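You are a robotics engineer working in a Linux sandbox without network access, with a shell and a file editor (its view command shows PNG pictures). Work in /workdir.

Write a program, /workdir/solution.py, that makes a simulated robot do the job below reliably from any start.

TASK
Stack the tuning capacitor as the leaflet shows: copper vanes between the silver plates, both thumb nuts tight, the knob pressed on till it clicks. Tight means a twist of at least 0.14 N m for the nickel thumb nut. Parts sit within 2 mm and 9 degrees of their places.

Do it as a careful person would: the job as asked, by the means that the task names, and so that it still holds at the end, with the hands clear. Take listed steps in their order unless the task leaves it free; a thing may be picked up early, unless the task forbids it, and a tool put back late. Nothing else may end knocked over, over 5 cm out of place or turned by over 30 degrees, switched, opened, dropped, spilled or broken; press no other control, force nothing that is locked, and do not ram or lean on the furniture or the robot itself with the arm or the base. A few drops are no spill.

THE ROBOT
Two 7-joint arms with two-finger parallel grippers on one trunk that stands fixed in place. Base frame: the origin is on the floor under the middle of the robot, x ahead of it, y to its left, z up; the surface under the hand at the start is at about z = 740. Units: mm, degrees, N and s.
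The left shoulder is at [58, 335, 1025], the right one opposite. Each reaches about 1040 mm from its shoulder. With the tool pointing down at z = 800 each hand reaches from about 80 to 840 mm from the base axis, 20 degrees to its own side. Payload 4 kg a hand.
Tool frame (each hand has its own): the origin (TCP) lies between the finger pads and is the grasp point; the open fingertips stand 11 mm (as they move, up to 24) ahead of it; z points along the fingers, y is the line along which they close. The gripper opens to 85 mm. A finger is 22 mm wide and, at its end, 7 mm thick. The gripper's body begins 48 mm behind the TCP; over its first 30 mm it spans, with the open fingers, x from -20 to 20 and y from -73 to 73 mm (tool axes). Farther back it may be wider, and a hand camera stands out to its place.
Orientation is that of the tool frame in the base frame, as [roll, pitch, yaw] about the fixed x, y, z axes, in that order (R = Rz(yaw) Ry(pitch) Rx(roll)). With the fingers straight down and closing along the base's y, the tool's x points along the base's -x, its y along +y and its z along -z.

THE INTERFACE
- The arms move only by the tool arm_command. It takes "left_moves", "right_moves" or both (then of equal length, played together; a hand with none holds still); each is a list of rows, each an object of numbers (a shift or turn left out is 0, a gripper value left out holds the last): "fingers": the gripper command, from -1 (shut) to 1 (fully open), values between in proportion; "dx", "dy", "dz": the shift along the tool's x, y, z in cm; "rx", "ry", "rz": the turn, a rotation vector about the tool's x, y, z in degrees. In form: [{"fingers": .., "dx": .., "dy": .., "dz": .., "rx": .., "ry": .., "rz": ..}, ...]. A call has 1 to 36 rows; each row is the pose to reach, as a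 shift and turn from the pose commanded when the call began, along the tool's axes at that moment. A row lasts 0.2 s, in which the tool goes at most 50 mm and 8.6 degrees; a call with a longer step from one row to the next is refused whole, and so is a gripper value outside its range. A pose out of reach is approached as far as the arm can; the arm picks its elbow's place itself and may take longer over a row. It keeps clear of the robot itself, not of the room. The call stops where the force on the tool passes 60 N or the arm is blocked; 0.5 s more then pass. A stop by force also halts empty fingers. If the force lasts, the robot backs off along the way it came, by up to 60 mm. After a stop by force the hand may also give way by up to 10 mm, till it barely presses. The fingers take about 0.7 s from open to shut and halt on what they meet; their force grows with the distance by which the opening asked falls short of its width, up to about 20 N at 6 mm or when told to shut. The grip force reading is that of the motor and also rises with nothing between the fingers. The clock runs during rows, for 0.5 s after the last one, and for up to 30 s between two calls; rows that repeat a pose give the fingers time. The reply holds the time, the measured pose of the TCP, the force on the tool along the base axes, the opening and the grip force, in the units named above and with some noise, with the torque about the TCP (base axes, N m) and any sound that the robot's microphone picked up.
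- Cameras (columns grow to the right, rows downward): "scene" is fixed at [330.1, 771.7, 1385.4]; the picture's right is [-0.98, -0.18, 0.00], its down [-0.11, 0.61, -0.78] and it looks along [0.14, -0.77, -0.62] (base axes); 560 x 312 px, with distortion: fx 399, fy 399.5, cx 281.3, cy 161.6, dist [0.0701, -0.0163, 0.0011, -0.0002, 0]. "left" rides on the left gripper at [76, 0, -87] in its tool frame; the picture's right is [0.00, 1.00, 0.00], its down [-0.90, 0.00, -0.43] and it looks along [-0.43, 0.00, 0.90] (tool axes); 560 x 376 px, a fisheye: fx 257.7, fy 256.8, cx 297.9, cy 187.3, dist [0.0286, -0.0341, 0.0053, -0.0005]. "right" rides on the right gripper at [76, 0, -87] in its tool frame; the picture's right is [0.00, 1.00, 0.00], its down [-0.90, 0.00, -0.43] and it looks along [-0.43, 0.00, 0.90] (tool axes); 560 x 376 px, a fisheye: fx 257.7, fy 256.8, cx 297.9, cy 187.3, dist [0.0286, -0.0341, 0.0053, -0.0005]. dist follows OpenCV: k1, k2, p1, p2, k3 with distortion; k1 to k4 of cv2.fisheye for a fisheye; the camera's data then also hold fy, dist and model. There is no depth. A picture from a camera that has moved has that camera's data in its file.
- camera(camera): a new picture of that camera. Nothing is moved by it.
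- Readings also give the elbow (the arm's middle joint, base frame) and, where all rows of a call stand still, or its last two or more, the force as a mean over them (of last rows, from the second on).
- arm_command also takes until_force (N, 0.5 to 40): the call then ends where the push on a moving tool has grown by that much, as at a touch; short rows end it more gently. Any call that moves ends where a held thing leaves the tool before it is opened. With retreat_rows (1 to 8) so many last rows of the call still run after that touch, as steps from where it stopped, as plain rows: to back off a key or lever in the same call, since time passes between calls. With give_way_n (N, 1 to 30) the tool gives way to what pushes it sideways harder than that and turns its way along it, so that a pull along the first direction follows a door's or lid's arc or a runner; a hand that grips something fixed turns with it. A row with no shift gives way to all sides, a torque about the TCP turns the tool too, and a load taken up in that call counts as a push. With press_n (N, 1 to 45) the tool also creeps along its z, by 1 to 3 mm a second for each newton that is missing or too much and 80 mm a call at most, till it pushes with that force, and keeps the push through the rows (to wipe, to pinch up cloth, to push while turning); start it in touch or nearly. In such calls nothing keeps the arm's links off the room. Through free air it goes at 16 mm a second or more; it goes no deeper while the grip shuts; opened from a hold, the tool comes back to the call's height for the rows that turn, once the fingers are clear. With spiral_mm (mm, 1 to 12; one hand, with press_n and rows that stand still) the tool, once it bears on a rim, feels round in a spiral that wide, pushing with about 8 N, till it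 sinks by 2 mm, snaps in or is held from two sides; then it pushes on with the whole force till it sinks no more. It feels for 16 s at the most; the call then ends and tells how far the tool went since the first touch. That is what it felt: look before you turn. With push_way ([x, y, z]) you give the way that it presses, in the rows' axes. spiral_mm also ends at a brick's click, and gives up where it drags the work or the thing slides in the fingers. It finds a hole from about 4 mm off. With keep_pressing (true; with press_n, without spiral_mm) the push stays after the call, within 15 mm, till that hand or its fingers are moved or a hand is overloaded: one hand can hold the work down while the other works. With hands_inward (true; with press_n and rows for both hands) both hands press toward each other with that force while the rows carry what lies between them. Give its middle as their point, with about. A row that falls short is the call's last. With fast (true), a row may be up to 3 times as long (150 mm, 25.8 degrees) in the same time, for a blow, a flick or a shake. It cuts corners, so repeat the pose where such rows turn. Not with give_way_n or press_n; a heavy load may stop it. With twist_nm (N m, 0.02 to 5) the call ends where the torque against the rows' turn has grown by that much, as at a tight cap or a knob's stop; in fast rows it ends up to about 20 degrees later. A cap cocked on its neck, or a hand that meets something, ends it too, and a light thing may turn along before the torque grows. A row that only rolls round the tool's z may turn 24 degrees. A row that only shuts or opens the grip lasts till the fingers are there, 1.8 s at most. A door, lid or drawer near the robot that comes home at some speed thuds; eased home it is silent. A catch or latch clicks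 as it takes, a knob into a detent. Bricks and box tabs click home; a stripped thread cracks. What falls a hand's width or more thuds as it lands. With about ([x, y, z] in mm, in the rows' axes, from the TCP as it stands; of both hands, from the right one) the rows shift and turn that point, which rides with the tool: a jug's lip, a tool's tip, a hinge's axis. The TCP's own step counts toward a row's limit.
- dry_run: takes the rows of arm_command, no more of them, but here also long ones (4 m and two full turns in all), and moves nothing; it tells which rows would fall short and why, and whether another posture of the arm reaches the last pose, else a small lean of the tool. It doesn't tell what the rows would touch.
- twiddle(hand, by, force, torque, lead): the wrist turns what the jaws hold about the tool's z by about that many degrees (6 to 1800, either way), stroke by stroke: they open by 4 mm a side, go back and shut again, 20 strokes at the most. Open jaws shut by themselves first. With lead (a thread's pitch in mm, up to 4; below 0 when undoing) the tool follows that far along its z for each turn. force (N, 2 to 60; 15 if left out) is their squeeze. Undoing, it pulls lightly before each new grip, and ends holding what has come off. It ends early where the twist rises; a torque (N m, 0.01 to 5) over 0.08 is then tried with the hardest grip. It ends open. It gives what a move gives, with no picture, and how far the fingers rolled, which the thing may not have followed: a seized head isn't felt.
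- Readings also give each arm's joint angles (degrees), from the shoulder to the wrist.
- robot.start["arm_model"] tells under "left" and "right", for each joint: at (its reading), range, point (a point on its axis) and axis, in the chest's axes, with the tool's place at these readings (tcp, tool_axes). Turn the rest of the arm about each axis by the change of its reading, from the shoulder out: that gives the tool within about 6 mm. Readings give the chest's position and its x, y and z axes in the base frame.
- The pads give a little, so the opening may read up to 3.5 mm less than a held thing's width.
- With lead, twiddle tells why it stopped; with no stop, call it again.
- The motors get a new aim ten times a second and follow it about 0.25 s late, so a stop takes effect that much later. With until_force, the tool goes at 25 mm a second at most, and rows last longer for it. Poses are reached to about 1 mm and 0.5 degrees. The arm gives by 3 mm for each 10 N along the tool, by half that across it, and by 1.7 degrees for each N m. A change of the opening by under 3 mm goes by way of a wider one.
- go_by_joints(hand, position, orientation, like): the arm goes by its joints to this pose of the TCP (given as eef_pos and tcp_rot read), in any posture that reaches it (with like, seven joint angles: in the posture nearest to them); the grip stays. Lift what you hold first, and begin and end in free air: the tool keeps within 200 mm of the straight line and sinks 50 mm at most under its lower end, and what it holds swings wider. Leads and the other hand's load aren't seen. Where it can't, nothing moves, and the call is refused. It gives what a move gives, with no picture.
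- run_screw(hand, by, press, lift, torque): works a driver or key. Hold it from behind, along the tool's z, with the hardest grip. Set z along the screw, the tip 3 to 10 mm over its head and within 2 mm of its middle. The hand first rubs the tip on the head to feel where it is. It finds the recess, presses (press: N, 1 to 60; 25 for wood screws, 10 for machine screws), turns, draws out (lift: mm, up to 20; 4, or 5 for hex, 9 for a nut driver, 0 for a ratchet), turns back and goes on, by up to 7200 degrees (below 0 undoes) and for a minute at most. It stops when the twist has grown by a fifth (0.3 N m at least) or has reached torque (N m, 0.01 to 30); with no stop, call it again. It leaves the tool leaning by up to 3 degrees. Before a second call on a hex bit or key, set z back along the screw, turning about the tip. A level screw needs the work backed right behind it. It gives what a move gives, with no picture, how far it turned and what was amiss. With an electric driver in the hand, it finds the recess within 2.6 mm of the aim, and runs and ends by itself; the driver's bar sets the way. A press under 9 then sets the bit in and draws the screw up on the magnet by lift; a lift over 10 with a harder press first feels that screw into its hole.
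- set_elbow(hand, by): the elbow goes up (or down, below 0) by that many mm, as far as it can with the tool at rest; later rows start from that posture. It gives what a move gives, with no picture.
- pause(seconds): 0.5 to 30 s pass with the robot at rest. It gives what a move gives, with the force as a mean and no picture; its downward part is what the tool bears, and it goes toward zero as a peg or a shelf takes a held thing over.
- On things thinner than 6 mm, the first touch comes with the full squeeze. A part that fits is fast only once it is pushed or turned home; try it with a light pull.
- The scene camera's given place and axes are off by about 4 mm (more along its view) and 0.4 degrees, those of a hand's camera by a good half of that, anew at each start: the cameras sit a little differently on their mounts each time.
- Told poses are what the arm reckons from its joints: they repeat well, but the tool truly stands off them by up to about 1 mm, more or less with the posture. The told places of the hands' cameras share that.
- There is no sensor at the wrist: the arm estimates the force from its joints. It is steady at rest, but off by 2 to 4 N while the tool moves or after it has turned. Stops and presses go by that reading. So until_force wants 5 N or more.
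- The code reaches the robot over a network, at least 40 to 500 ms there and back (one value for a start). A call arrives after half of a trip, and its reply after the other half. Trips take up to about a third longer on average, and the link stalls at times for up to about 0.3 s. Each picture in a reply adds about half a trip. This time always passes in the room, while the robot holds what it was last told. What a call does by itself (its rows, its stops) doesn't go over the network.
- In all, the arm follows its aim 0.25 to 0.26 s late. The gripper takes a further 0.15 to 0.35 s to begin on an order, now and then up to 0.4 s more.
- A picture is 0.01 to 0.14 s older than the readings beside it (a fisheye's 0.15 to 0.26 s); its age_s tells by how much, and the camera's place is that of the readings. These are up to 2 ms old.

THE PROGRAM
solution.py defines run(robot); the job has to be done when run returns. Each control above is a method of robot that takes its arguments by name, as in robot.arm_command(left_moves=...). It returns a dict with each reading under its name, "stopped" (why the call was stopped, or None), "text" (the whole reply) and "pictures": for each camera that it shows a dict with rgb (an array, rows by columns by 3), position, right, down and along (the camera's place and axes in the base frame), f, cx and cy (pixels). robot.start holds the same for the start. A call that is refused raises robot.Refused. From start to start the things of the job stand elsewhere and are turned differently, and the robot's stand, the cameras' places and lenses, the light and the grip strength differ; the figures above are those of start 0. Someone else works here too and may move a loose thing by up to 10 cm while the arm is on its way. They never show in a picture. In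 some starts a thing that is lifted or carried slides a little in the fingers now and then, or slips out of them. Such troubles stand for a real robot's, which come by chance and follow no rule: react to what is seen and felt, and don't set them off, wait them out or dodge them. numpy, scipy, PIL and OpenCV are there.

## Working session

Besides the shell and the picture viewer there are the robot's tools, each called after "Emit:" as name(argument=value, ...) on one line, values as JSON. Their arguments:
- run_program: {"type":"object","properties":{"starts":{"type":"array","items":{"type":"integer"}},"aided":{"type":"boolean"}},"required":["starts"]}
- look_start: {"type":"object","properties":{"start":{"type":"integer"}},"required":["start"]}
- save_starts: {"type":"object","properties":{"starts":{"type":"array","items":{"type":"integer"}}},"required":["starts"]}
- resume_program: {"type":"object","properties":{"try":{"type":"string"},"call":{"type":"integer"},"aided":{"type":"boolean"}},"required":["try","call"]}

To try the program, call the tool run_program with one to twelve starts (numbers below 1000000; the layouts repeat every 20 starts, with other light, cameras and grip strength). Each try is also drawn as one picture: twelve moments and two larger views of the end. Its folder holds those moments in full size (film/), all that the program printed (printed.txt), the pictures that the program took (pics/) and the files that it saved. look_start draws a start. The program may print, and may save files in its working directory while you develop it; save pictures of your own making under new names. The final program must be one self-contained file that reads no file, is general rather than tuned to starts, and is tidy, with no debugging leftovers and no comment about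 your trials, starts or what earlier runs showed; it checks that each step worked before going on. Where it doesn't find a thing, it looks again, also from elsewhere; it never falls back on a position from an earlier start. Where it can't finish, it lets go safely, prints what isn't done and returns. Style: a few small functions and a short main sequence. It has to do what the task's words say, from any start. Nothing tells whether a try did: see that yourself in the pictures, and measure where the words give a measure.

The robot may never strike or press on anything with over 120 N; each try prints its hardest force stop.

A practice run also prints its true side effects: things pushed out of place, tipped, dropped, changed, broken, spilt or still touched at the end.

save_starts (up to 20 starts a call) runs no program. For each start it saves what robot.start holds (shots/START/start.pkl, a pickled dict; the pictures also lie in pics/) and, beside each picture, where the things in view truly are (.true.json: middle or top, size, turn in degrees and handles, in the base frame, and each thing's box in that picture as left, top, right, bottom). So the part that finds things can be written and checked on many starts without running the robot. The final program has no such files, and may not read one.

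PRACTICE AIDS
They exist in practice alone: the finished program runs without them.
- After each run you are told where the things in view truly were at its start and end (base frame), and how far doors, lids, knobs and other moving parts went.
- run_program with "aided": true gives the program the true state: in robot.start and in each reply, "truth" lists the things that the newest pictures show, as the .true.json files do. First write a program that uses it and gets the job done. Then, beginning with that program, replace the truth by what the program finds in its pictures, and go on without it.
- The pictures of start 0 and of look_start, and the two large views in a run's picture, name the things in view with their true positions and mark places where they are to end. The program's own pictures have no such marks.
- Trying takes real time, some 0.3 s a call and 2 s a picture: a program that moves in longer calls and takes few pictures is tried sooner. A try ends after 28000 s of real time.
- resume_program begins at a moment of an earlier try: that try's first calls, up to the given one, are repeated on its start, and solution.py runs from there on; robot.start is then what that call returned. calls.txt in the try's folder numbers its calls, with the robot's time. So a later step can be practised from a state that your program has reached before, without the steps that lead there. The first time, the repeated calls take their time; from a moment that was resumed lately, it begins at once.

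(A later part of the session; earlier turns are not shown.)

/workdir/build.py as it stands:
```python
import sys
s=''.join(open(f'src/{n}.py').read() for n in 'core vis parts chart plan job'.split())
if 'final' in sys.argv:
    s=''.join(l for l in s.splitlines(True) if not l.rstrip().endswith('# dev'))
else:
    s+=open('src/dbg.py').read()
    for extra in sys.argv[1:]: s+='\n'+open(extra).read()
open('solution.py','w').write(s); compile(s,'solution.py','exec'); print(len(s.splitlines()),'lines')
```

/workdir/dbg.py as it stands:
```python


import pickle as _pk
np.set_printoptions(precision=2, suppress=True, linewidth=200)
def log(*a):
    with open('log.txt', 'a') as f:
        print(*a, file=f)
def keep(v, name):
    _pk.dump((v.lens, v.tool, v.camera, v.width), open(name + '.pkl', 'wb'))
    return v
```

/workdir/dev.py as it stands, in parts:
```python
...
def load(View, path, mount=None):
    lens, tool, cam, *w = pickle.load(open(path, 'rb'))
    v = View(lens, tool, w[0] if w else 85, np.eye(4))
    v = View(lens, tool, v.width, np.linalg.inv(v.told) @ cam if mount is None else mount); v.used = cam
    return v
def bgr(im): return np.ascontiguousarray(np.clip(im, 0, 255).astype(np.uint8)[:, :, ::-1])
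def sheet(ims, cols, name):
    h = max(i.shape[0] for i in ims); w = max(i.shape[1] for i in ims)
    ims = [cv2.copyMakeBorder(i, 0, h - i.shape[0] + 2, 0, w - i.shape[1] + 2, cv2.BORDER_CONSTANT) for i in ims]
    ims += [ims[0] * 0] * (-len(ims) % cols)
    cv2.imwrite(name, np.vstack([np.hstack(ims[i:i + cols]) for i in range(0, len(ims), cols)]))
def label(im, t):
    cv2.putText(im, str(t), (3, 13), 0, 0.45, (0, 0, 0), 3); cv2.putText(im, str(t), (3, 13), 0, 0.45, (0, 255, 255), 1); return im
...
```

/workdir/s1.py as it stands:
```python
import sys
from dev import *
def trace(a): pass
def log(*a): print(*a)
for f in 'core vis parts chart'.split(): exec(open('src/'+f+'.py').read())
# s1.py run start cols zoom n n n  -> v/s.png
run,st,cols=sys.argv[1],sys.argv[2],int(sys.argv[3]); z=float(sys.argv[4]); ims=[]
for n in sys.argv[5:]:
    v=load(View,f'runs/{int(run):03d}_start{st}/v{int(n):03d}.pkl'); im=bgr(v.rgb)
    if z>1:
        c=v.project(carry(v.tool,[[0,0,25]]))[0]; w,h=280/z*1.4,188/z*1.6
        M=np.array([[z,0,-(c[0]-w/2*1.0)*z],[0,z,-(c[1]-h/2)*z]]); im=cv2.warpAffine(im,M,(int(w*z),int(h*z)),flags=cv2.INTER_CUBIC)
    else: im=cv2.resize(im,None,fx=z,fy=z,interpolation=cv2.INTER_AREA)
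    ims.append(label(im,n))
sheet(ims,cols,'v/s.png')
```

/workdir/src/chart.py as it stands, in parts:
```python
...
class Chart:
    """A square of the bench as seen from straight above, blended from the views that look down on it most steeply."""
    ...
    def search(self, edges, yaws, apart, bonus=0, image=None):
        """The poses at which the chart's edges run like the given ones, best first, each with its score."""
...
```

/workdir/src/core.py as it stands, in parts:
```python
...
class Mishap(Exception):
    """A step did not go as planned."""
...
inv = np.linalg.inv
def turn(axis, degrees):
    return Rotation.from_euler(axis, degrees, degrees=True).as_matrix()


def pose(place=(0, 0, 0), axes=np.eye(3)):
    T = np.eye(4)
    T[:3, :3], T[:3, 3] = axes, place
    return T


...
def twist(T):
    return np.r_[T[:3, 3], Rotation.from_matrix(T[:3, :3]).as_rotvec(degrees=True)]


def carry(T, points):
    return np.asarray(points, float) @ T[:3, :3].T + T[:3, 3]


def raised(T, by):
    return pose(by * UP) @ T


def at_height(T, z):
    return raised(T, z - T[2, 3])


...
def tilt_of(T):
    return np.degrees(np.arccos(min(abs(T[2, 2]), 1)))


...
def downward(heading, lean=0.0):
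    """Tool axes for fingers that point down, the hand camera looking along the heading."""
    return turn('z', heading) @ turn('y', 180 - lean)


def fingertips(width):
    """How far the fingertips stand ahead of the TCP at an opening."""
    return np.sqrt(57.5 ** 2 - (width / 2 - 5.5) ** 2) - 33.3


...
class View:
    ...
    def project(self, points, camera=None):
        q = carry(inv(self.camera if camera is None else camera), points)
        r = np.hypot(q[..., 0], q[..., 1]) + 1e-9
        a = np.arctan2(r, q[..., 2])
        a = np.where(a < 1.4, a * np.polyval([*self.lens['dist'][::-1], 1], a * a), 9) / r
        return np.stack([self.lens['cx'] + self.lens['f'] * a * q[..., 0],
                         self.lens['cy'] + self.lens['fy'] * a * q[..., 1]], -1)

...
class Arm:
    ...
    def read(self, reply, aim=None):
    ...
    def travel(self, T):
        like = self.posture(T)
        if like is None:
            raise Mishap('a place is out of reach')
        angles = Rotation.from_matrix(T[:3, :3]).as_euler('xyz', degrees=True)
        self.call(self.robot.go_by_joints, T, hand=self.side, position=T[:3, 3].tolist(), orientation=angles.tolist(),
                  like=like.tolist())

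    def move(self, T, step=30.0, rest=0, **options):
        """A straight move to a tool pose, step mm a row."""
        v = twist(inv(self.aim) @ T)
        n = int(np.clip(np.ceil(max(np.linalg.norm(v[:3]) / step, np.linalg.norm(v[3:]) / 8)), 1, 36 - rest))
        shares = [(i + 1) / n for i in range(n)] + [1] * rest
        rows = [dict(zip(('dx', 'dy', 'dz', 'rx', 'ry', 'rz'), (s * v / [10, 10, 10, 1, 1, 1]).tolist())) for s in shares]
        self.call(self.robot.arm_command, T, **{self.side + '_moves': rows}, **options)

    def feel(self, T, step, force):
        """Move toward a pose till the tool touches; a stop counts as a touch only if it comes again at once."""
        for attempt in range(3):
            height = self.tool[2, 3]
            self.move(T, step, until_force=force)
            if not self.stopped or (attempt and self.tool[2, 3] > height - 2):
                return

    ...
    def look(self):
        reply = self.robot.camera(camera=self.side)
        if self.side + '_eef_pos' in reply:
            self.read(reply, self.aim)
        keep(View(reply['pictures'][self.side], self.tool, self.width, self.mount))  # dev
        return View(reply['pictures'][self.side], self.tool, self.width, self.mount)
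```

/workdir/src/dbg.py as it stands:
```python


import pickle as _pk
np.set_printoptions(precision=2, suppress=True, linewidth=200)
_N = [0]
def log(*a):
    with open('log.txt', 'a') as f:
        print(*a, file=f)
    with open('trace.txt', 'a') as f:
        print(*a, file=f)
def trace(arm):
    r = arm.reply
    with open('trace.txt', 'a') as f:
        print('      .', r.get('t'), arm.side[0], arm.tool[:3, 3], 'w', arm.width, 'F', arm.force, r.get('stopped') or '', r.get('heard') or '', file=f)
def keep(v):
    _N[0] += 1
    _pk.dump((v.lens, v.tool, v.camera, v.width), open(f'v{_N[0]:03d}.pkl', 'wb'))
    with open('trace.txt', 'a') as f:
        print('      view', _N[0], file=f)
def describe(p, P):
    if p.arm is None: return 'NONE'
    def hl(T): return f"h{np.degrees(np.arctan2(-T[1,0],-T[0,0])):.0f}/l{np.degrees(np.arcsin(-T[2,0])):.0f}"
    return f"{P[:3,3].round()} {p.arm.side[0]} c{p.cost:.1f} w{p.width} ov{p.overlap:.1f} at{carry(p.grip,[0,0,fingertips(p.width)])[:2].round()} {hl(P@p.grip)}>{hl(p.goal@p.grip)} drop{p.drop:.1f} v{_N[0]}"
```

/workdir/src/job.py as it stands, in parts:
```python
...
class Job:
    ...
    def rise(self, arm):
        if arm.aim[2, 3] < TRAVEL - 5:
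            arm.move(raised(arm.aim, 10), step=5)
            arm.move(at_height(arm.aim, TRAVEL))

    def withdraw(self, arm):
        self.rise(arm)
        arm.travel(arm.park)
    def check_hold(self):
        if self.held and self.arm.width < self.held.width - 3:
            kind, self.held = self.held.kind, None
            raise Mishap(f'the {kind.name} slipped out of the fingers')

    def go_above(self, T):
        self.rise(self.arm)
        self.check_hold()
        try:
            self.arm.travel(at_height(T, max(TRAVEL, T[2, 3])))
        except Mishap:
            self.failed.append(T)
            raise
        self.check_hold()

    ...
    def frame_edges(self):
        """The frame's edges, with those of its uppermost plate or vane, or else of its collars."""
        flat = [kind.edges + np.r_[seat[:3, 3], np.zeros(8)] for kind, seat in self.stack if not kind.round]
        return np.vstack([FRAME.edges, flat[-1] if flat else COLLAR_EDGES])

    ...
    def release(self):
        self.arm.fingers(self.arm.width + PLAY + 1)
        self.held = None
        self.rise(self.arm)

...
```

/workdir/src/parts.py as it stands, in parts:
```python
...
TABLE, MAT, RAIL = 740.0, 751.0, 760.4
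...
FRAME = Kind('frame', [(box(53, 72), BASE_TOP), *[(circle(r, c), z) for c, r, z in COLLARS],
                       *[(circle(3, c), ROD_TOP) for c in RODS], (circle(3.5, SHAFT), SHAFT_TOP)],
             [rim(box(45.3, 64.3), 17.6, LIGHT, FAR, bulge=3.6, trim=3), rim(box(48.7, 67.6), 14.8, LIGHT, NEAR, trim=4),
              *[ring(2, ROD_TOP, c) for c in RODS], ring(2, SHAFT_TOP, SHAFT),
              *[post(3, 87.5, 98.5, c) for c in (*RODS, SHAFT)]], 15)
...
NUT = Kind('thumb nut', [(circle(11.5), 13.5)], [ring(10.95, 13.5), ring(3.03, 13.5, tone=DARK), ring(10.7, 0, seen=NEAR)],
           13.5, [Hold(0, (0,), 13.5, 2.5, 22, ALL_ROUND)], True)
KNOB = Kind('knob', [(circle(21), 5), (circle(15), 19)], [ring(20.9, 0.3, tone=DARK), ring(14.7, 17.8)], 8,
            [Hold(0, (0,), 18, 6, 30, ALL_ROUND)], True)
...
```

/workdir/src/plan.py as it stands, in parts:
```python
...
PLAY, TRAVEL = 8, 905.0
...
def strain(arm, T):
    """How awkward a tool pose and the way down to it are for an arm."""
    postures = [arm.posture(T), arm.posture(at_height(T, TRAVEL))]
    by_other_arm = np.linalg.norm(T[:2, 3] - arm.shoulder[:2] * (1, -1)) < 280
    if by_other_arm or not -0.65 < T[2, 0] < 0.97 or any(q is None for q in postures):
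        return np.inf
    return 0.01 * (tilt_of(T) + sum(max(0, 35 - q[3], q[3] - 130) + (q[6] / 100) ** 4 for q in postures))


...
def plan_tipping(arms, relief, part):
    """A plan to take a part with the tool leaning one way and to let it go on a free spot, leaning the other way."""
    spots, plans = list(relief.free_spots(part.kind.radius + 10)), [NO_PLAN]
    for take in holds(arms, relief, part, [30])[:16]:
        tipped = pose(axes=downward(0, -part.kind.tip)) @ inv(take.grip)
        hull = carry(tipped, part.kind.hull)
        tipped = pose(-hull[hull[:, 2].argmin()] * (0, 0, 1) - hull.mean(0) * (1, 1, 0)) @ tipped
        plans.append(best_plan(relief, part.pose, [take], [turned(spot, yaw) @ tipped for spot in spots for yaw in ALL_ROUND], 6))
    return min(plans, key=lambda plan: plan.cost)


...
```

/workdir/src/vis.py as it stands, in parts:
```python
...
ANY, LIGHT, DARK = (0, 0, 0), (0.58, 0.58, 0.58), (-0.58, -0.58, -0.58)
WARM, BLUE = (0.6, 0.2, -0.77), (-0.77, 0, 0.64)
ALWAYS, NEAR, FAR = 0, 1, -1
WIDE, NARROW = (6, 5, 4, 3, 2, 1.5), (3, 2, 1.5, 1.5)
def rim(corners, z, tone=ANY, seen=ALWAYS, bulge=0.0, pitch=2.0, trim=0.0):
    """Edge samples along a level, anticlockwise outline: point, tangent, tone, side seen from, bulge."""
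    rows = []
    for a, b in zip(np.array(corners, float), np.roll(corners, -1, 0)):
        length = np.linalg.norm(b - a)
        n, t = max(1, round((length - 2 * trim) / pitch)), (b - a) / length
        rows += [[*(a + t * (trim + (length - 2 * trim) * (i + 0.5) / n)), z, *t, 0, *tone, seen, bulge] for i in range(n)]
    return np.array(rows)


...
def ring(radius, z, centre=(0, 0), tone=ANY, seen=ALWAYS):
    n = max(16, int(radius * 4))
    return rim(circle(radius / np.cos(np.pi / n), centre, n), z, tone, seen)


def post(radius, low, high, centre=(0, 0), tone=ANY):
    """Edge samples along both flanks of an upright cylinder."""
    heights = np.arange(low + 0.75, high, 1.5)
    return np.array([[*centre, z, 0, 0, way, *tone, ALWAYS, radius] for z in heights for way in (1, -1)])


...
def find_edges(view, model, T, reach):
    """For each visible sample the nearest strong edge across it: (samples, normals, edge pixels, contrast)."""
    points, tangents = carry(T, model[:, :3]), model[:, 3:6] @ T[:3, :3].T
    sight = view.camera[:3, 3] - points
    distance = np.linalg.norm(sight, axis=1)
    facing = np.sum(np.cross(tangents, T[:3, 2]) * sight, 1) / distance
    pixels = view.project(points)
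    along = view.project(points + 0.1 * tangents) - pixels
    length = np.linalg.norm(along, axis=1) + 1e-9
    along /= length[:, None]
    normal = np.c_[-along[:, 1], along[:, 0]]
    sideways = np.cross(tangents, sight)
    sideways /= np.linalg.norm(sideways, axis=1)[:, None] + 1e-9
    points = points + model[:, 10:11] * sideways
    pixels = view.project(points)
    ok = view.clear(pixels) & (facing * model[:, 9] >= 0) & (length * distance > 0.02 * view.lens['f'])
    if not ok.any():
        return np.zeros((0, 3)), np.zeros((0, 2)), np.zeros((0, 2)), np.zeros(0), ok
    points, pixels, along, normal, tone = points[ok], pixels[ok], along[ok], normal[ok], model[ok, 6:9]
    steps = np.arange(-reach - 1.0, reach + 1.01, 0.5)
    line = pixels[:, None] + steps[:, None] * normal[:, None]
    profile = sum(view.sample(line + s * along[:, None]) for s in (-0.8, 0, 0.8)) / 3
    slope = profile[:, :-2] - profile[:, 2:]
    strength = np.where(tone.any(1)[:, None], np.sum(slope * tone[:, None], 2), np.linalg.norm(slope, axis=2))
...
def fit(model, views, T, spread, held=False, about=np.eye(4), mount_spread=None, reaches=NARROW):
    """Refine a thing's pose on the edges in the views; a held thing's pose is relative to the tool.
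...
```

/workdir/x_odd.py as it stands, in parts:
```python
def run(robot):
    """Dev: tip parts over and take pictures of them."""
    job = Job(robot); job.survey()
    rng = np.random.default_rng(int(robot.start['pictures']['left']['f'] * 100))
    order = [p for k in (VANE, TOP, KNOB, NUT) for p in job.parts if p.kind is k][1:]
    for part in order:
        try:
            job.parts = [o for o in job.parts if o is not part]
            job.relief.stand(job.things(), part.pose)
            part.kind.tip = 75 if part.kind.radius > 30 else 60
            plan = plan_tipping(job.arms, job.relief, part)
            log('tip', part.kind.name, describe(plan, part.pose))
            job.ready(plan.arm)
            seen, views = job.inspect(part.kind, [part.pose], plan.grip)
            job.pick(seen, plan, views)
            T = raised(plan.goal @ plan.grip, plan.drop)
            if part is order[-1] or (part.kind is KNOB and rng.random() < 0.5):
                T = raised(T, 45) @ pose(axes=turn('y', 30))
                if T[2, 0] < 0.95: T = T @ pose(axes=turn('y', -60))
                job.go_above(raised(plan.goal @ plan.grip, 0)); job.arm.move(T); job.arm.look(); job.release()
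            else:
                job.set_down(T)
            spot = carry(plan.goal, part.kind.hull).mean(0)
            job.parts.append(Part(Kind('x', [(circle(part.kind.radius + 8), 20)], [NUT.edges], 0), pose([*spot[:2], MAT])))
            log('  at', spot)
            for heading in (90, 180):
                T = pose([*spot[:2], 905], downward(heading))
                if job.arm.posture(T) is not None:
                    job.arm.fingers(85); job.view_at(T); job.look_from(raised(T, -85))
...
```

View /workdir/v/s.png

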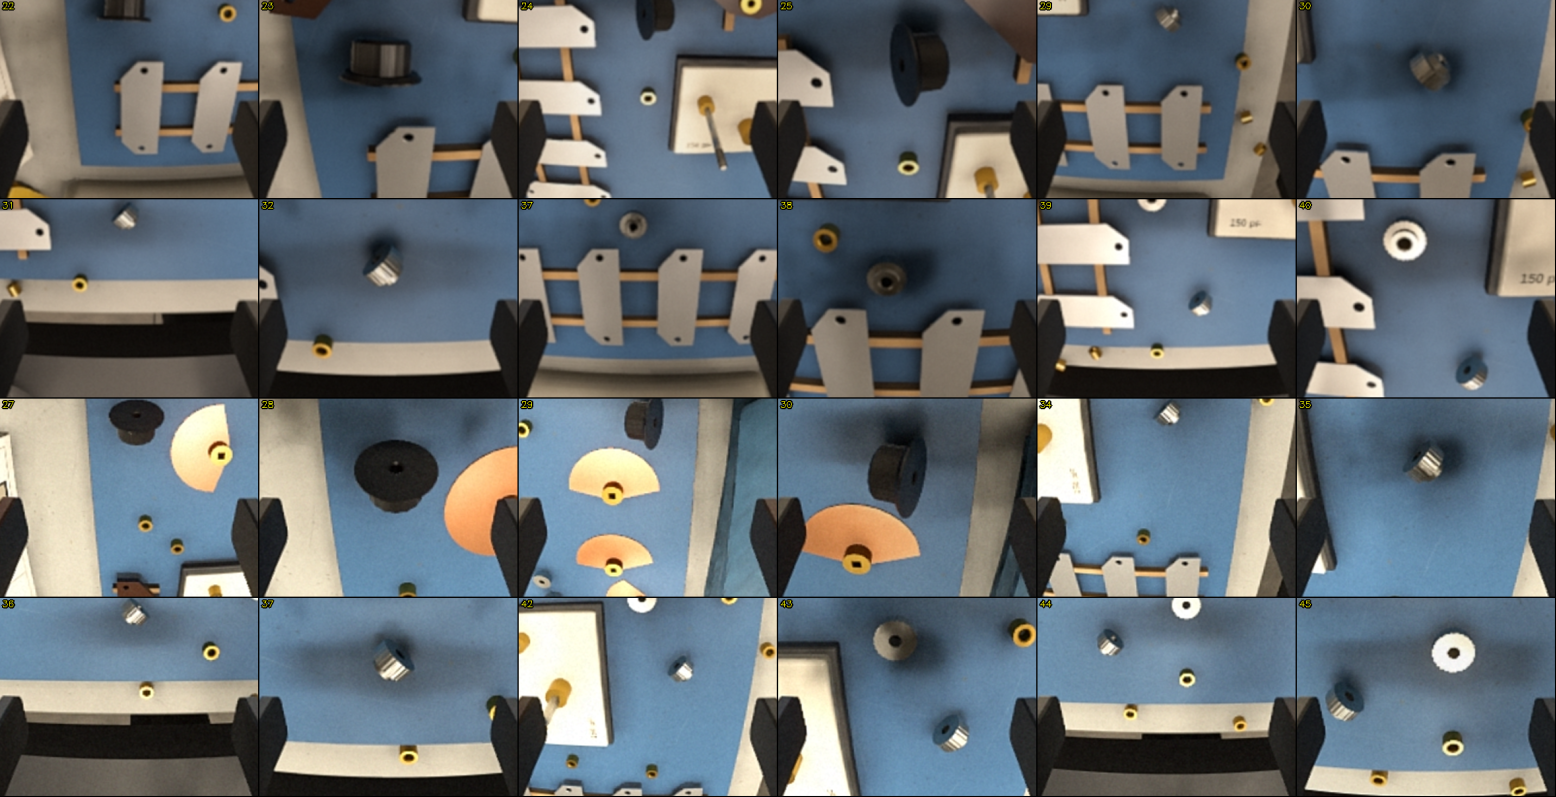

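```bash
cd /workdir && cat > ed.py <<'E'
def sub(f,a,b,n=1):
    f='src/'+f+'.py' if '.' not in f else f
    s=open(f).read(); assert s.count(a)==n,(f,a,s.count(a)); open(f,'w').write(s.replace(a,b))
E
python - <<'E'
from ed import sub
sub('core','''def fingertips(width):''','''def steep(T):
    """A tool pose with a strong lean taken out: on its way by the joints the tool would swing low."""
    lean = np.degrees(np.arctan2(T[2, 0], -T[2, 2]))
    return T @ pose(axes=turn('y', -lean)) if abs(lean) > 40 else T


def fingertips(width):''')
sub('job','''            arm.move(at_height(arm.aim, TRAVEL))
''','''            arm.move(at_height(arm.aim, TRAVEL))
        if tilt_of(arm.aim) > 40:
            arm.move(steep(arm.aim))
''')
sub('job','''        try:
            self.arm.travel(at_height(T, max(TRAVEL, T[2, 3])))
        except Mishap:''','''        above = at_height(T, max(TRAVEL, T[2, 3]))
        try:
            self.arm.travel(steep(above))
            if tilt_of(above) > 40:
                self.arm.move(above, rest=1)
                self.check_hold()
            if np.abs(twist(inv(above) @ self.arm.tool)).max() > 5:
                raise Mishap('the hand did not get to its place')
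        except Mishap:''')
sub('plan','''    by_other_arm = np.linalg.norm(T[:2, 3] - arm.shoulder[:2] * (1, -1)) < 280
    if by_other_arm or''','''    hand = carry(T, [0, 0, -1.2 * arm.HAND * (tilt_of(T) > 40)])[:2]
    by_other_arm = np.linalg.norm(hand - arm.shoulder[:2] * (1, -1)) < 280
    if by_other_arm or hand[0] < 120 or''')
sub('plan','''        tipped = pose(-hull[hull[:, 2].argmin()] * (0, 0, 1) - hull.mean(0) * (1, 1, 0)) @ tipped''',
'''        tipped = pose([-hull[:, 0].mean() - 0.4 * part.kind.radius, -hull[:, 1].mean(), -hull[:, 2].min()]) @ tipped''')
sub('vis','ALWAYS, NEAR, FAR = 0, 1, -1','ALWAYS, NEAR, FAR, ABOVE, BELOW = (0, 0), (1, 0), (-1, 0), (0, 1), (0, -1)')
sub('vis','''        rows += [[*(a + t * (trim + (length - 2 * trim) * (i + 0.5) / n)), z, *t, 0, *tone, seen, bulge] for i in range(n)]''',
'''        side = (seen[0] * t[1], -seen[0] * t[0], seen[1])
        rows += [[*(a + t * (trim + (length - 2 * trim) * (i + 0.5) / n)), z, *t, 0, *tone, *side, bulge] for i in range(n)]''')
sub('vis','*tone, ALWAYS, radius]','*tone, 0, 0, 0, radius]')
sub('vis','''    facing = np.sum(np.cross(tangents, T[:3, 2]) * sight, 1) / distance
''','''    facing = np.sum(model[:, 9:12] @ T[:3, :3].T * sight, 1) >= 0
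''')
sub('vis','model[:, 10:11] * sideways','model[:, 12:] * sideways')
sub('vis','(facing * model[:, 9] >= 0)','facing')
sub('job','np.zeros(8)]','np.zeros(10)]')
sub('x_odd.py','''            plan = plan_tipping(''','''            part.kind.radius, r = min(part.kind.radius, 40), part.kind.radius
            plan = plan_tipping(''')
sub('x_odd.py','''            log('tip',''','''            part.kind.radius = r
            log('tip',''')
sub('x_odd.py','''            if part is order[-1] or (part.kind is KNOB and rng.random() < 0.5):
                T = raised(T, 45) @ pose(axes=turn('y', 30))
                if T[2, 0] < 0.95: T = T @ pose(axes=turn('y', -60))
                job.go_above(raised(plan.goal @ plan.grip, 0)); job.arm.move(T); job.arm.look(); job.release()
''','''            if part is order[-1] or (part.kind is KNOB and rng.random() < 0.7):
                job.go_above(T); job.arm.feel(raised(T, 45), 5, 10); job.release()
''')
sub('x_odd.py',"part.kind.tip = 75 if part.kind.radius > 30 else 60","part.kind.tip = 75 if part.kind.radius > 30 or part is order[-1] or part.kind is KNOB else 60")
E
python - <<'E'
from dev import *
def trace(a): pass
def log(*a): pass
for f in 'core vis parts chart'.split(): exec(open('src/'+f+'.py').read())
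T=pose([400,0,900],downward(30,-75)); print(steep(T), downward(30,0))
F=pose([454.75,84.87,751])
for n in (12,19,24,31,36,39,43):
    v=load(View,f'runs/028_start2/v{n:03d}.pkl'); G,s=fit(FRAME.edges,[v],F,[3,3,0,0,0,2],reaches=WIDE); print(n,twist(G),round(s,2))
E
python build.py x_odd.py
```

```text
[[ -0.87  -0.5    0.   400.  ]
 [ -0.5    0.87  -0.     0.  ]
 [ -0.     0.    -1.   900.  ]
 [  0.     0.     0.     1.  ]] [[-0.87 -0.5   0.  ]
 [-0.5   0.87  0.  ]
 [-0.    0.   -1.  ]]
12 [454.68  84.68 751.     0.     0.     0.21] 0.49
19 [452.42  85.76 751.     0.     0.    -0.15] 0.59
24 [449.15  87.82 751.     0.     0.    -1.36] 0.74
31 [451.53  88.73 751.     0.     0.    -1.65] 0.91
36 [450.63  84.69 751.     0.     0.    -1.28] 0.55
39 [451.59  88.17 751.     0.     0.    -1.55] 0.92
43 [453.41  89.57 751.     0.     0.    -1.64] 1.0
1308 lines
```

Emit:
run_program(starts=[6,9,10])

```text
start 6: the program ran to its end; ended at 273 s after 141 calls; force stops 0; side effects: none; picture: runs/029_start6/film.png
truly, at the start (base frame, mm): capacitor frame middle [506.0, 85.0, 802.0], turned -90.0 degrees; fixed plate middle [375.0, 280.0, 761.0], turned -90.0 degrees; brass spacer middle [611.0, 2.0, 756.0], turned -9.0 degrees; brass spacer middle [431.0, 197.0, 756.0], turned -178.0 degrees; copper moving vane middle [376.0, -120.0, 757.0], turned -90.0 degrees; fixed plate middle [445.0, 280.0, 761.0], turned -90.0 degrees; brass spacer middle [416.0, 23.0, 756.0], turned 40.0 degrees; brass spacer middle [644.0, 174.0, 756.0], turned -98.0 degrees; copper moving vane middle [464.0, -120.0, 757.0], turned -90.0 degrees; fixed plate middle [515.0, 280.0, 761.0], turned -90.0 degrees; brass spacer middle [663.0, -62.0, 745.0], turned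 4.0 degrees; brass spacer middle [305.0, -160.0, 745.0], turned 107.0 degrees; copper moving vane middle [552.0, -120.0, 757.0], turned -90.0 degrees; fixed plate middle [585.0, 280.0, 761.0], turned -90.0 degrees; brass spacer middle [285.0, 69.0, 746.0], turned 54.0 degrees; brass spacer middle [306.0, -83.0, 745.0], turned 15.0 degrees
truly, at the end (base frame, mm): capacitor frame middle [506.0, 85.0, 802.0], turned -90.0 degrees; fixed plate middle [375.0, 280.0, 761.0], turned -90.0 degrees; brass spacer middle [611.0, 2.0, 756.0], turned -9.0 degrees; brass spacer middle [431.0, 197.0, 756.0], turned -178.0 degrees; copper moving vane middle [376.0, -120.0, 757.0], turned -90.0 degrees; fixed plate middle [445.0, 280.0, 761.0], turned -90.0 degrees; brass spacer middle [416.0, 23.0, 756.0], turned 40.0 degrees; brass spacer middle [644.0, 174.0, 756.0], turned -98.0 degrees; copper moving vane middle [464.0, -120.0, 757.0], turned -90.0 degrees; fixed plate middle [515.0, 280.0, 761.0], turned -90.0 degrees; brass spacer middle [663.0, -62.0, 745.0], turned 4.0 degrees; brass spacer middle [305.0, -160.0, 745.0], turned 107.0 degrees; copper moving vane middle [390.0, 57.0, 757.0], turned -109.0 degrees; fixed plate middle [585.0, 280.0, 761.0], turned -90.0 degrees; brass spacer middle [285.0, 69.0, 746.0], turned 54.0 degrees; brass spacer middle [306.0, -83.0, 745.0], turned 15.0 degrees
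MISHAP copper vane a part lies where the fingers cannot take it
MISHAP top plate a part lies where the fingers cannot take it
MISHAP knob a part lies where the fingers cannot take it
MISHAP thumb nut a part lies where the fingers cannot take it

start 9: the program ran to its end; ended at 558 s after 268 calls; force stops 0; side effects: none; picture: runs/029_start9/film.png
truly, at the start (base frame, mm): capacitor frame middle [561.0, 138.0, 802.0], turned -91.0 degrees; fixed plate middle [432.0, 334.0, 761.0], turned -91.0 degrees; brass spacer middle [447.0, 173.0, 756.0], turned 71.0 degrees; brass spacer middle [574.0, 230.0, 756.0], turned -5.0 degrees; copper moving vane middle [419.0, -62.0, 757.0], turned 25.0 degrees; fixed plate middle [502.0, 333.0, 761.0], turned -91.0 degrees; brass spacer middle [360.0, 28.0, 746.0], turned -97.0 degrees; brass spacer middle [746.0, 341.0, 746.0], turned 91.0 degrees; copper moving vane middle [518.0, -67.0, 757.0], turned -91.0 degrees; fixed plate middle [572.0, 333.0, 761.0], turned -91.0 degrees; brass spacer middle [344.0, 270.0, 745.0], turned -153.0 degrees; brass spacer middle [357.0, 160.0, 745.0], turned 116.0 degrees; copper moving vane middle [606.0, -68.0, 757.0], turned -91.0 degrees; fixed plate middle [642.0, 332.0, 761.0], turned -91.0 degrees; brass spacer middle [506.0, 25.0, 756.0], turned -101.0 degrees; brass spacer middle [689.0, 288.0, 756.0], turned 53.0 degrees
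truly, at the end (base frame, mm): capacitor frame middle [561.0, 138.0, 802.0], turned -91.0 degrees; fixed plate middle [430.0, 335.0, 761.0], turned -94.0 degrees; brass spacer middle [452.0, 177.0, 756.0], turned 73.0 degrees; brass spacer middle [574.0, 230.0, 756.0], turned -5.0 degrees; copper moving vane middle [455.0, 140.0, 762.0], turned -55.0 degrees; fixed plate middle [502.0, 333.0, 761.0], turned -91.0 degrees; brass spacer middle [360.0, 28.0, 746.0], turned -97.0 degrees; brass spacer middle [746.0, 341.0, 746.0], turned 91.0 degrees; copper moving vane middle [430.0, 242.0, 757.0], turned 94.0 degrees; fixed plate middle [572.0, 333.0, 761.0], turned -91.0 degrees; brass spacer middle [344.0, 270.0, 745.0], turned -153.0 degrees; brass spacer middle [357.0, 160.0, 745.0], turned 116.0 degrees; copper moving vane middle [606.0, -68.0, 757.0], turned -91.0 degrees; fixed plate middle [642.0, 332.0, 761.0], turned -91.0 degrees; brass spacer middle [506.0, 25.0, 756.0], turned -101.0 degrees; brass spacer middle [689.0, 288.0, 756.0], turned 53.0 degrees
MISHAP thumb nut a place is out of reach
MISHAP thumb nut the thumb nut is not where it was

start 10: the program ran to its end; ended at 255 s after 143 calls; force stops 0; side effects: none; picture: runs/029_start10/film.png
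truly, at the start (base frame, mm): capacitor frame middle [556.0, 35.0, 802.0], turned -90.0 degrees; fixed plate middle [425.0, 230.0, 761.0], turned -90.0 degrees; brass spacer middle [726.0, 85.0, 745.0], turned 89.0 degrees; brass spacer middle [377.0, 280.0, 756.0], turned 127.0 degrees; copper moving vane middle [405.0, -154.0, 757.0], turned 92.0 degrees; fixed plate middle [495.0, 230.0, 761.0], turned -90.0 degrees; brass spacer middle [341.0, 95.0, 745.0], turned -62.0 degrees; brass spacer middle [408.0, 41.0, 756.0], turned 57.0 degrees; copper moving vane middle [514.0, -170.0, 757.0], turned -90.0 degrees; fixed plate middle [565.0, 230.0, 761.0], turned -90.0 degrees; brass spacer middle [343.0, 309.0, 745.0], turned 88.0 degrees; brass spacer middle [731.0, -107.0, 746.0], turned -11.0 degrees; copper moving vane middle [602.0, -170.0, 757.0], turned -90.0 degrees; fixed plate middle [635.0, 230.0, 761.0], turned -90.0 degrees; brass spacer middle [384.0, 213.0, 756.0], turned -174.0 degrees; brass spacer middle [444.0, 117.0, 756.0], turned -33.0 degrees
truly, at the end (base frame, mm): capacitor frame middle [556.0, 35.0, 802.0], turned -90.0 degrees; fixed plate middle [425.0, 230.0, 761.0], turned -90.0 degrees; brass spacer middle [726.0, 85.0, 745.0], turned 89.0 degrees; brass spacer middle [377.0, 280.0, 756.0], turned 127.0 degrees; copper moving vane middle [442.0, -43.0, 755.0], turned -6.0 degrees; fixed plate middle [495.0, 230.0, 761.0], turned -90.0 degrees; brass spacer middle [341.0, 95.0, 745.0], turned -62.0 degrees; brass spacer middle [408.0, 41.0, 756.0], turned 57.0 degrees; copper moving vane middle [514.0, -170.0, 757.0], turned -90.0 degrees; fixed plate middle [565.0, 230.0, 761.0], turned -90.0 degrees; brass spacer middle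 [343.0, 309.0, 745.0], turned 88.0 degrees; brass spacer middle [731.0, -107.0, 746.0], turned -11.0 degrees; copper moving vane middle [602.0, -170.0, 757.0], turned -90.0 degrees; fixed plate middle [635.0, 230.0, 761.0], turned -90.0 degrees; brass spacer middle [384.0, 213.0, 756.0], turned -174.0 degrees; brass spacer middle [444.0, 117.0, 756.0], turned -33.0 degrees
MISHAP copper vane a part lies where the fingers cannot take it
MISHAP top plate a place is out of reach
MISHAP knob a part lies where the fingers cannot take it
MISHAP thumb nut a place is out of reach
MISHAP thumb nut a part lies where the fingers cannot take it
```

```bash
cd /workdir && for s in 6 9 10; do grep -v "found\|brassy\|near\|held\|inspect\|calib" runs/029_start$s/trace.txt | grep "^tip\|view\| at \|SURV\|stopped" | cut -c1-120 | tr '\n' ';' | sed 's/ *view //g; s/tip /\n/g'; echo; done
```

```text
1;2;3;4;5;6;7;8;9;10;11;12;
copper vane [ 536. -121.  751.] l c2.9 w19 ov5.9 at[-1. -5.] h-105/l30>h60/l-75 drop0.0 v12;13;14;15;  at [379.06  75.11 792.18];16;17;18;19;
copper vane NONE;
top plate NONE;
knob NONE;
thumb nut [357. -28. 751.] l c2.2 w22 ov8.0 at[0. 5.] h90/l30>h45/l-60 drop3.7 v19;20;21;22;  at [370.8  171.71 762.47];23;24;25;26;
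thumb nut NONE;SURVEY 26;27;28;29;30;31;32;33;
1;2;3;4;5;6;7;8;9;10;11;12;
copper vane [501. -67. 751.] l c2.5 w19 ov5.9 at[-1. -5.] h-105/l30>h-90/l-75 drop0.0 v12;13;14;15;  at [458.07 246.31 792.18];16;17;18;19;
copper vane [426. -78. 751.] r c3.1 w19 ov5.9 at[-1.  5.] h-140/l30>h-45/l-75 drop2.1 v19;20;21;22;23;24;25;26;27;      . 246.0 r [454.5  99.8 791.9] w 18.7 F [ 0.9 -1.   2.2] stopped in row 7 (right hand): the force on the tool chang;  at [429.76 111.63 792.18];28;29;30;31;
top plate [674. 136. 760.] l c3.1 w51 ov9.5 at[-15.  -5.] h-91/l30>h75/l-75 drop0.0 v31;32;33;34;  at [640.93  -3.14 804.04];35;36;37;38;
knob [569.  19. 751.] r c5.5 w30 ov6.5 at[0. 0.] h-15/l30>h-45/l-75 drop0.0 v38;39;40;41;  at [ 457.13 -100.75  771.16];42;43;44;45;
thumb nut [417.  20. 751.] r c2.3 w22 ov5.5 at[0. 0.] h-120/l30>h-90/l-60 drop3.8 v45;46;47;48;
thumb nut [467.  26. 751.] r c5.5 w22 ov5.5 at[0. 0.] h-90/l30>h-90/l-75 drop3.7 v48;49;50;SURVEY 50;51;52;53;54;55;56;57;
1;2;3;4;5;6;7;8;9;10;11;12;
copper vane [ 421. -154.  751.] l c2.9 w19 ov5.9 at[4. 4.] h-133/l30>h75/l-75 drop0.0 v12;13;14;15;  at [441.37 -26.15 784.61];16;17;18;19;
copper vane NONE;
top plate [669.  35. 760.] l c2.4 w51 ov7.0 at[-15.  12.] h-90/l30>h-150/l-75 drop0.0 v19;20;21;22;
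knob NONE;
thumb nut [407. -77. 751.] l c2.3 w22 ov6.4 at[-3. -4.] h-120/l30>h-150/l-60 drop3.6 v22;23;24;25;
thumb nut NONE;SURVEY 25;26;27;28;29;30;31;32;
```

```bash
cd /workdir && python s1.py 29 9 6 1.5 16 17 28 29 30 31 35 36 37 38 42 43; cp v/s.png v/a.png; python s1.py 29 10 6 1.5 15 16 17 18 19; cp v/s.png v/b.png; python s1.py 29 6 6 1.5 15 16 17 18 19; python -c "
import cv2,numpy as np
im=np.vstack([cv2.imread(f'v/{n}.png') for n in 'abs']); cv2.imwrite('v/s.png',cv2.resize(im,None,fx=0.62,fy=0.62,interpolation=cv2.INTER_AREA))"
```

```text
(no output)
```

View /workdir/v/s.png

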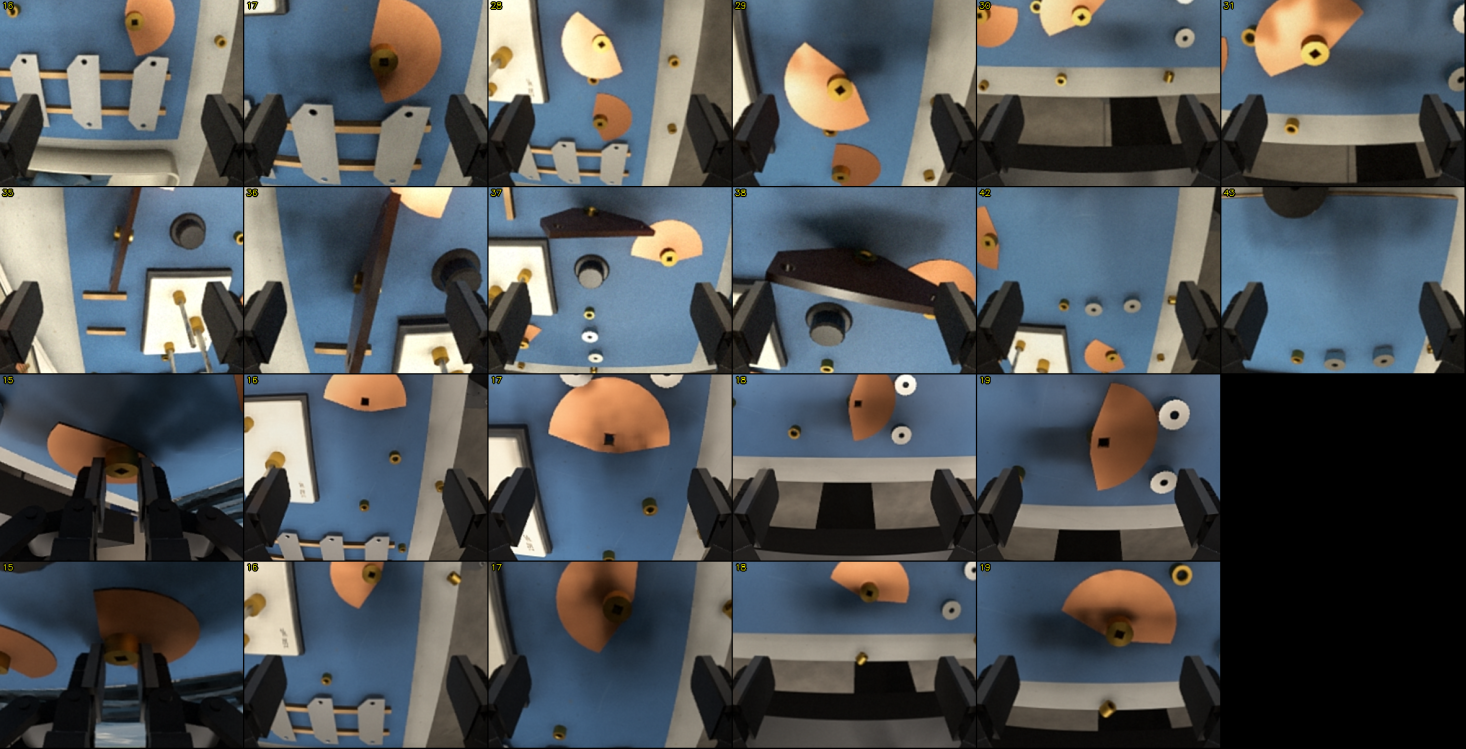

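```bash
cd /workdir && cat > t31.py <<'E'
from dev import *
def trace(a): pass
def log(*a): pass
for f in 'core vis parts chart'.split(): exec(open('src/'+f+'.py').read())
def L(run,ns): return [load(View,f'runs/{run}/v{n:03d}.pkl') for n in ns]
def scan(name,views,T,radii,**k):
    res=[(fit(ring(r,0,**k),views,T,[3,3,3,0,0,0],reaches=(4,3,2,1.5,1.5)),r) for r in radii]
    print(name,[(r,P[2,3].round(1),round(s,2)) for (P,s),r in res])
for views,c in ((L('028_start2',(37,38,39,40)),None),(L('027_start71',(171,180,189,203,212,221,230,239,248)),(329.5,-44.5))):
    if c is None:
        ch=Chart(views[2:3],(421,195),60,MAT+10); T=next(ch.search(NUT.edges,[0],10))[0]; c=T[:2,3]; print(c)
    scan('head',views,pose([*c,760]),(10.7,10.95,11.2))
    scan('boss',views,pose([*c,764.5]),(6,6.5,7,7.5))
    scan('bore',views,pose([*c,764.5]),(2.7,3.03,3.3),tone=DARK)
E
python t31.py; python s1.py 28 2 4 4 23 25 30 32 ; cp v/s.png v/a.png;  python s1.py 28 3 4 4 28 30 35 37; python -c "
import cv2,numpy as np,pickle
from dev import *
def trace(a): pass
for f in 'core vis parts chart'.split(): exec(open('src/'+f+'.py').read())
ims=[]
for run,n,p in (('028_start2',23,(565,185,765)),('028_start2',25,(565,185,765)),('028_start3',28,(575,-160,765)),('028_start3',30,(575,-160,765)),('028_start2',30,(337,161,762)),('028_start2',32,(337,161,762)),('028_start3',35,(338,72,762)),('028_start3',37,(338,72,762)),('028_start3',43,(338,72,762)),('028_start3',45,(338,72,762)),('028_start2',40,(337,161,762)),('028_start2',38,(421,195,762))):
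    v=load(View,f'runs/{run}/v{n:03d}.pkl'); c=v.project(np.array([p],float))[0]; z=3.5
    M=np.array([[z,0,190-c[0]*z],[0,z,160-c[1]*z]]); ims.append(label(cv2.warpAffine(bgr(255*(v.rgb/255)**.7),M,(380,320),flags=cv2.INTER_CUBIC),n))
sheet(ims,4,'v/s.png')"
```

```text
[433. 206.]
head [(10.7, np.float64(760.9), 0.87), (10.95, np.float64(760.4), 0.95), (11.2, np.float64(759.8), 0.86)]
boss [(6, np.float64(763.3), 0.49), (6.5, np.float64(763.6), 0.48), (7, np.float64(764.7), 0.58), (7.5, np.float64(765.8), 0.56)]
bore [(2.7, np.float64(765.1), 0.69), (3.03, np.float64(764.2), 0.81), (3.3, np.float64(763.4), 0.94)]
head [(10.7, np.float64(760.5), 0.92), (10.95, np.float64(760.5), 0.96), (11.2, np.float64(760.2), 0.84)]
boss [(6, np.float64(765.4), 0.48), (6.5, np.float64(765.4), 0.45), (7, np.float64(764.3), 0.76), (7.5, np.float64(765.4), 0.65)]
bore [(2.7, np.float64(763.6), 0.47), (3.03, np.float64(763.3), 0.76), (3.3, np.float64(763.3), 0.83)]
```

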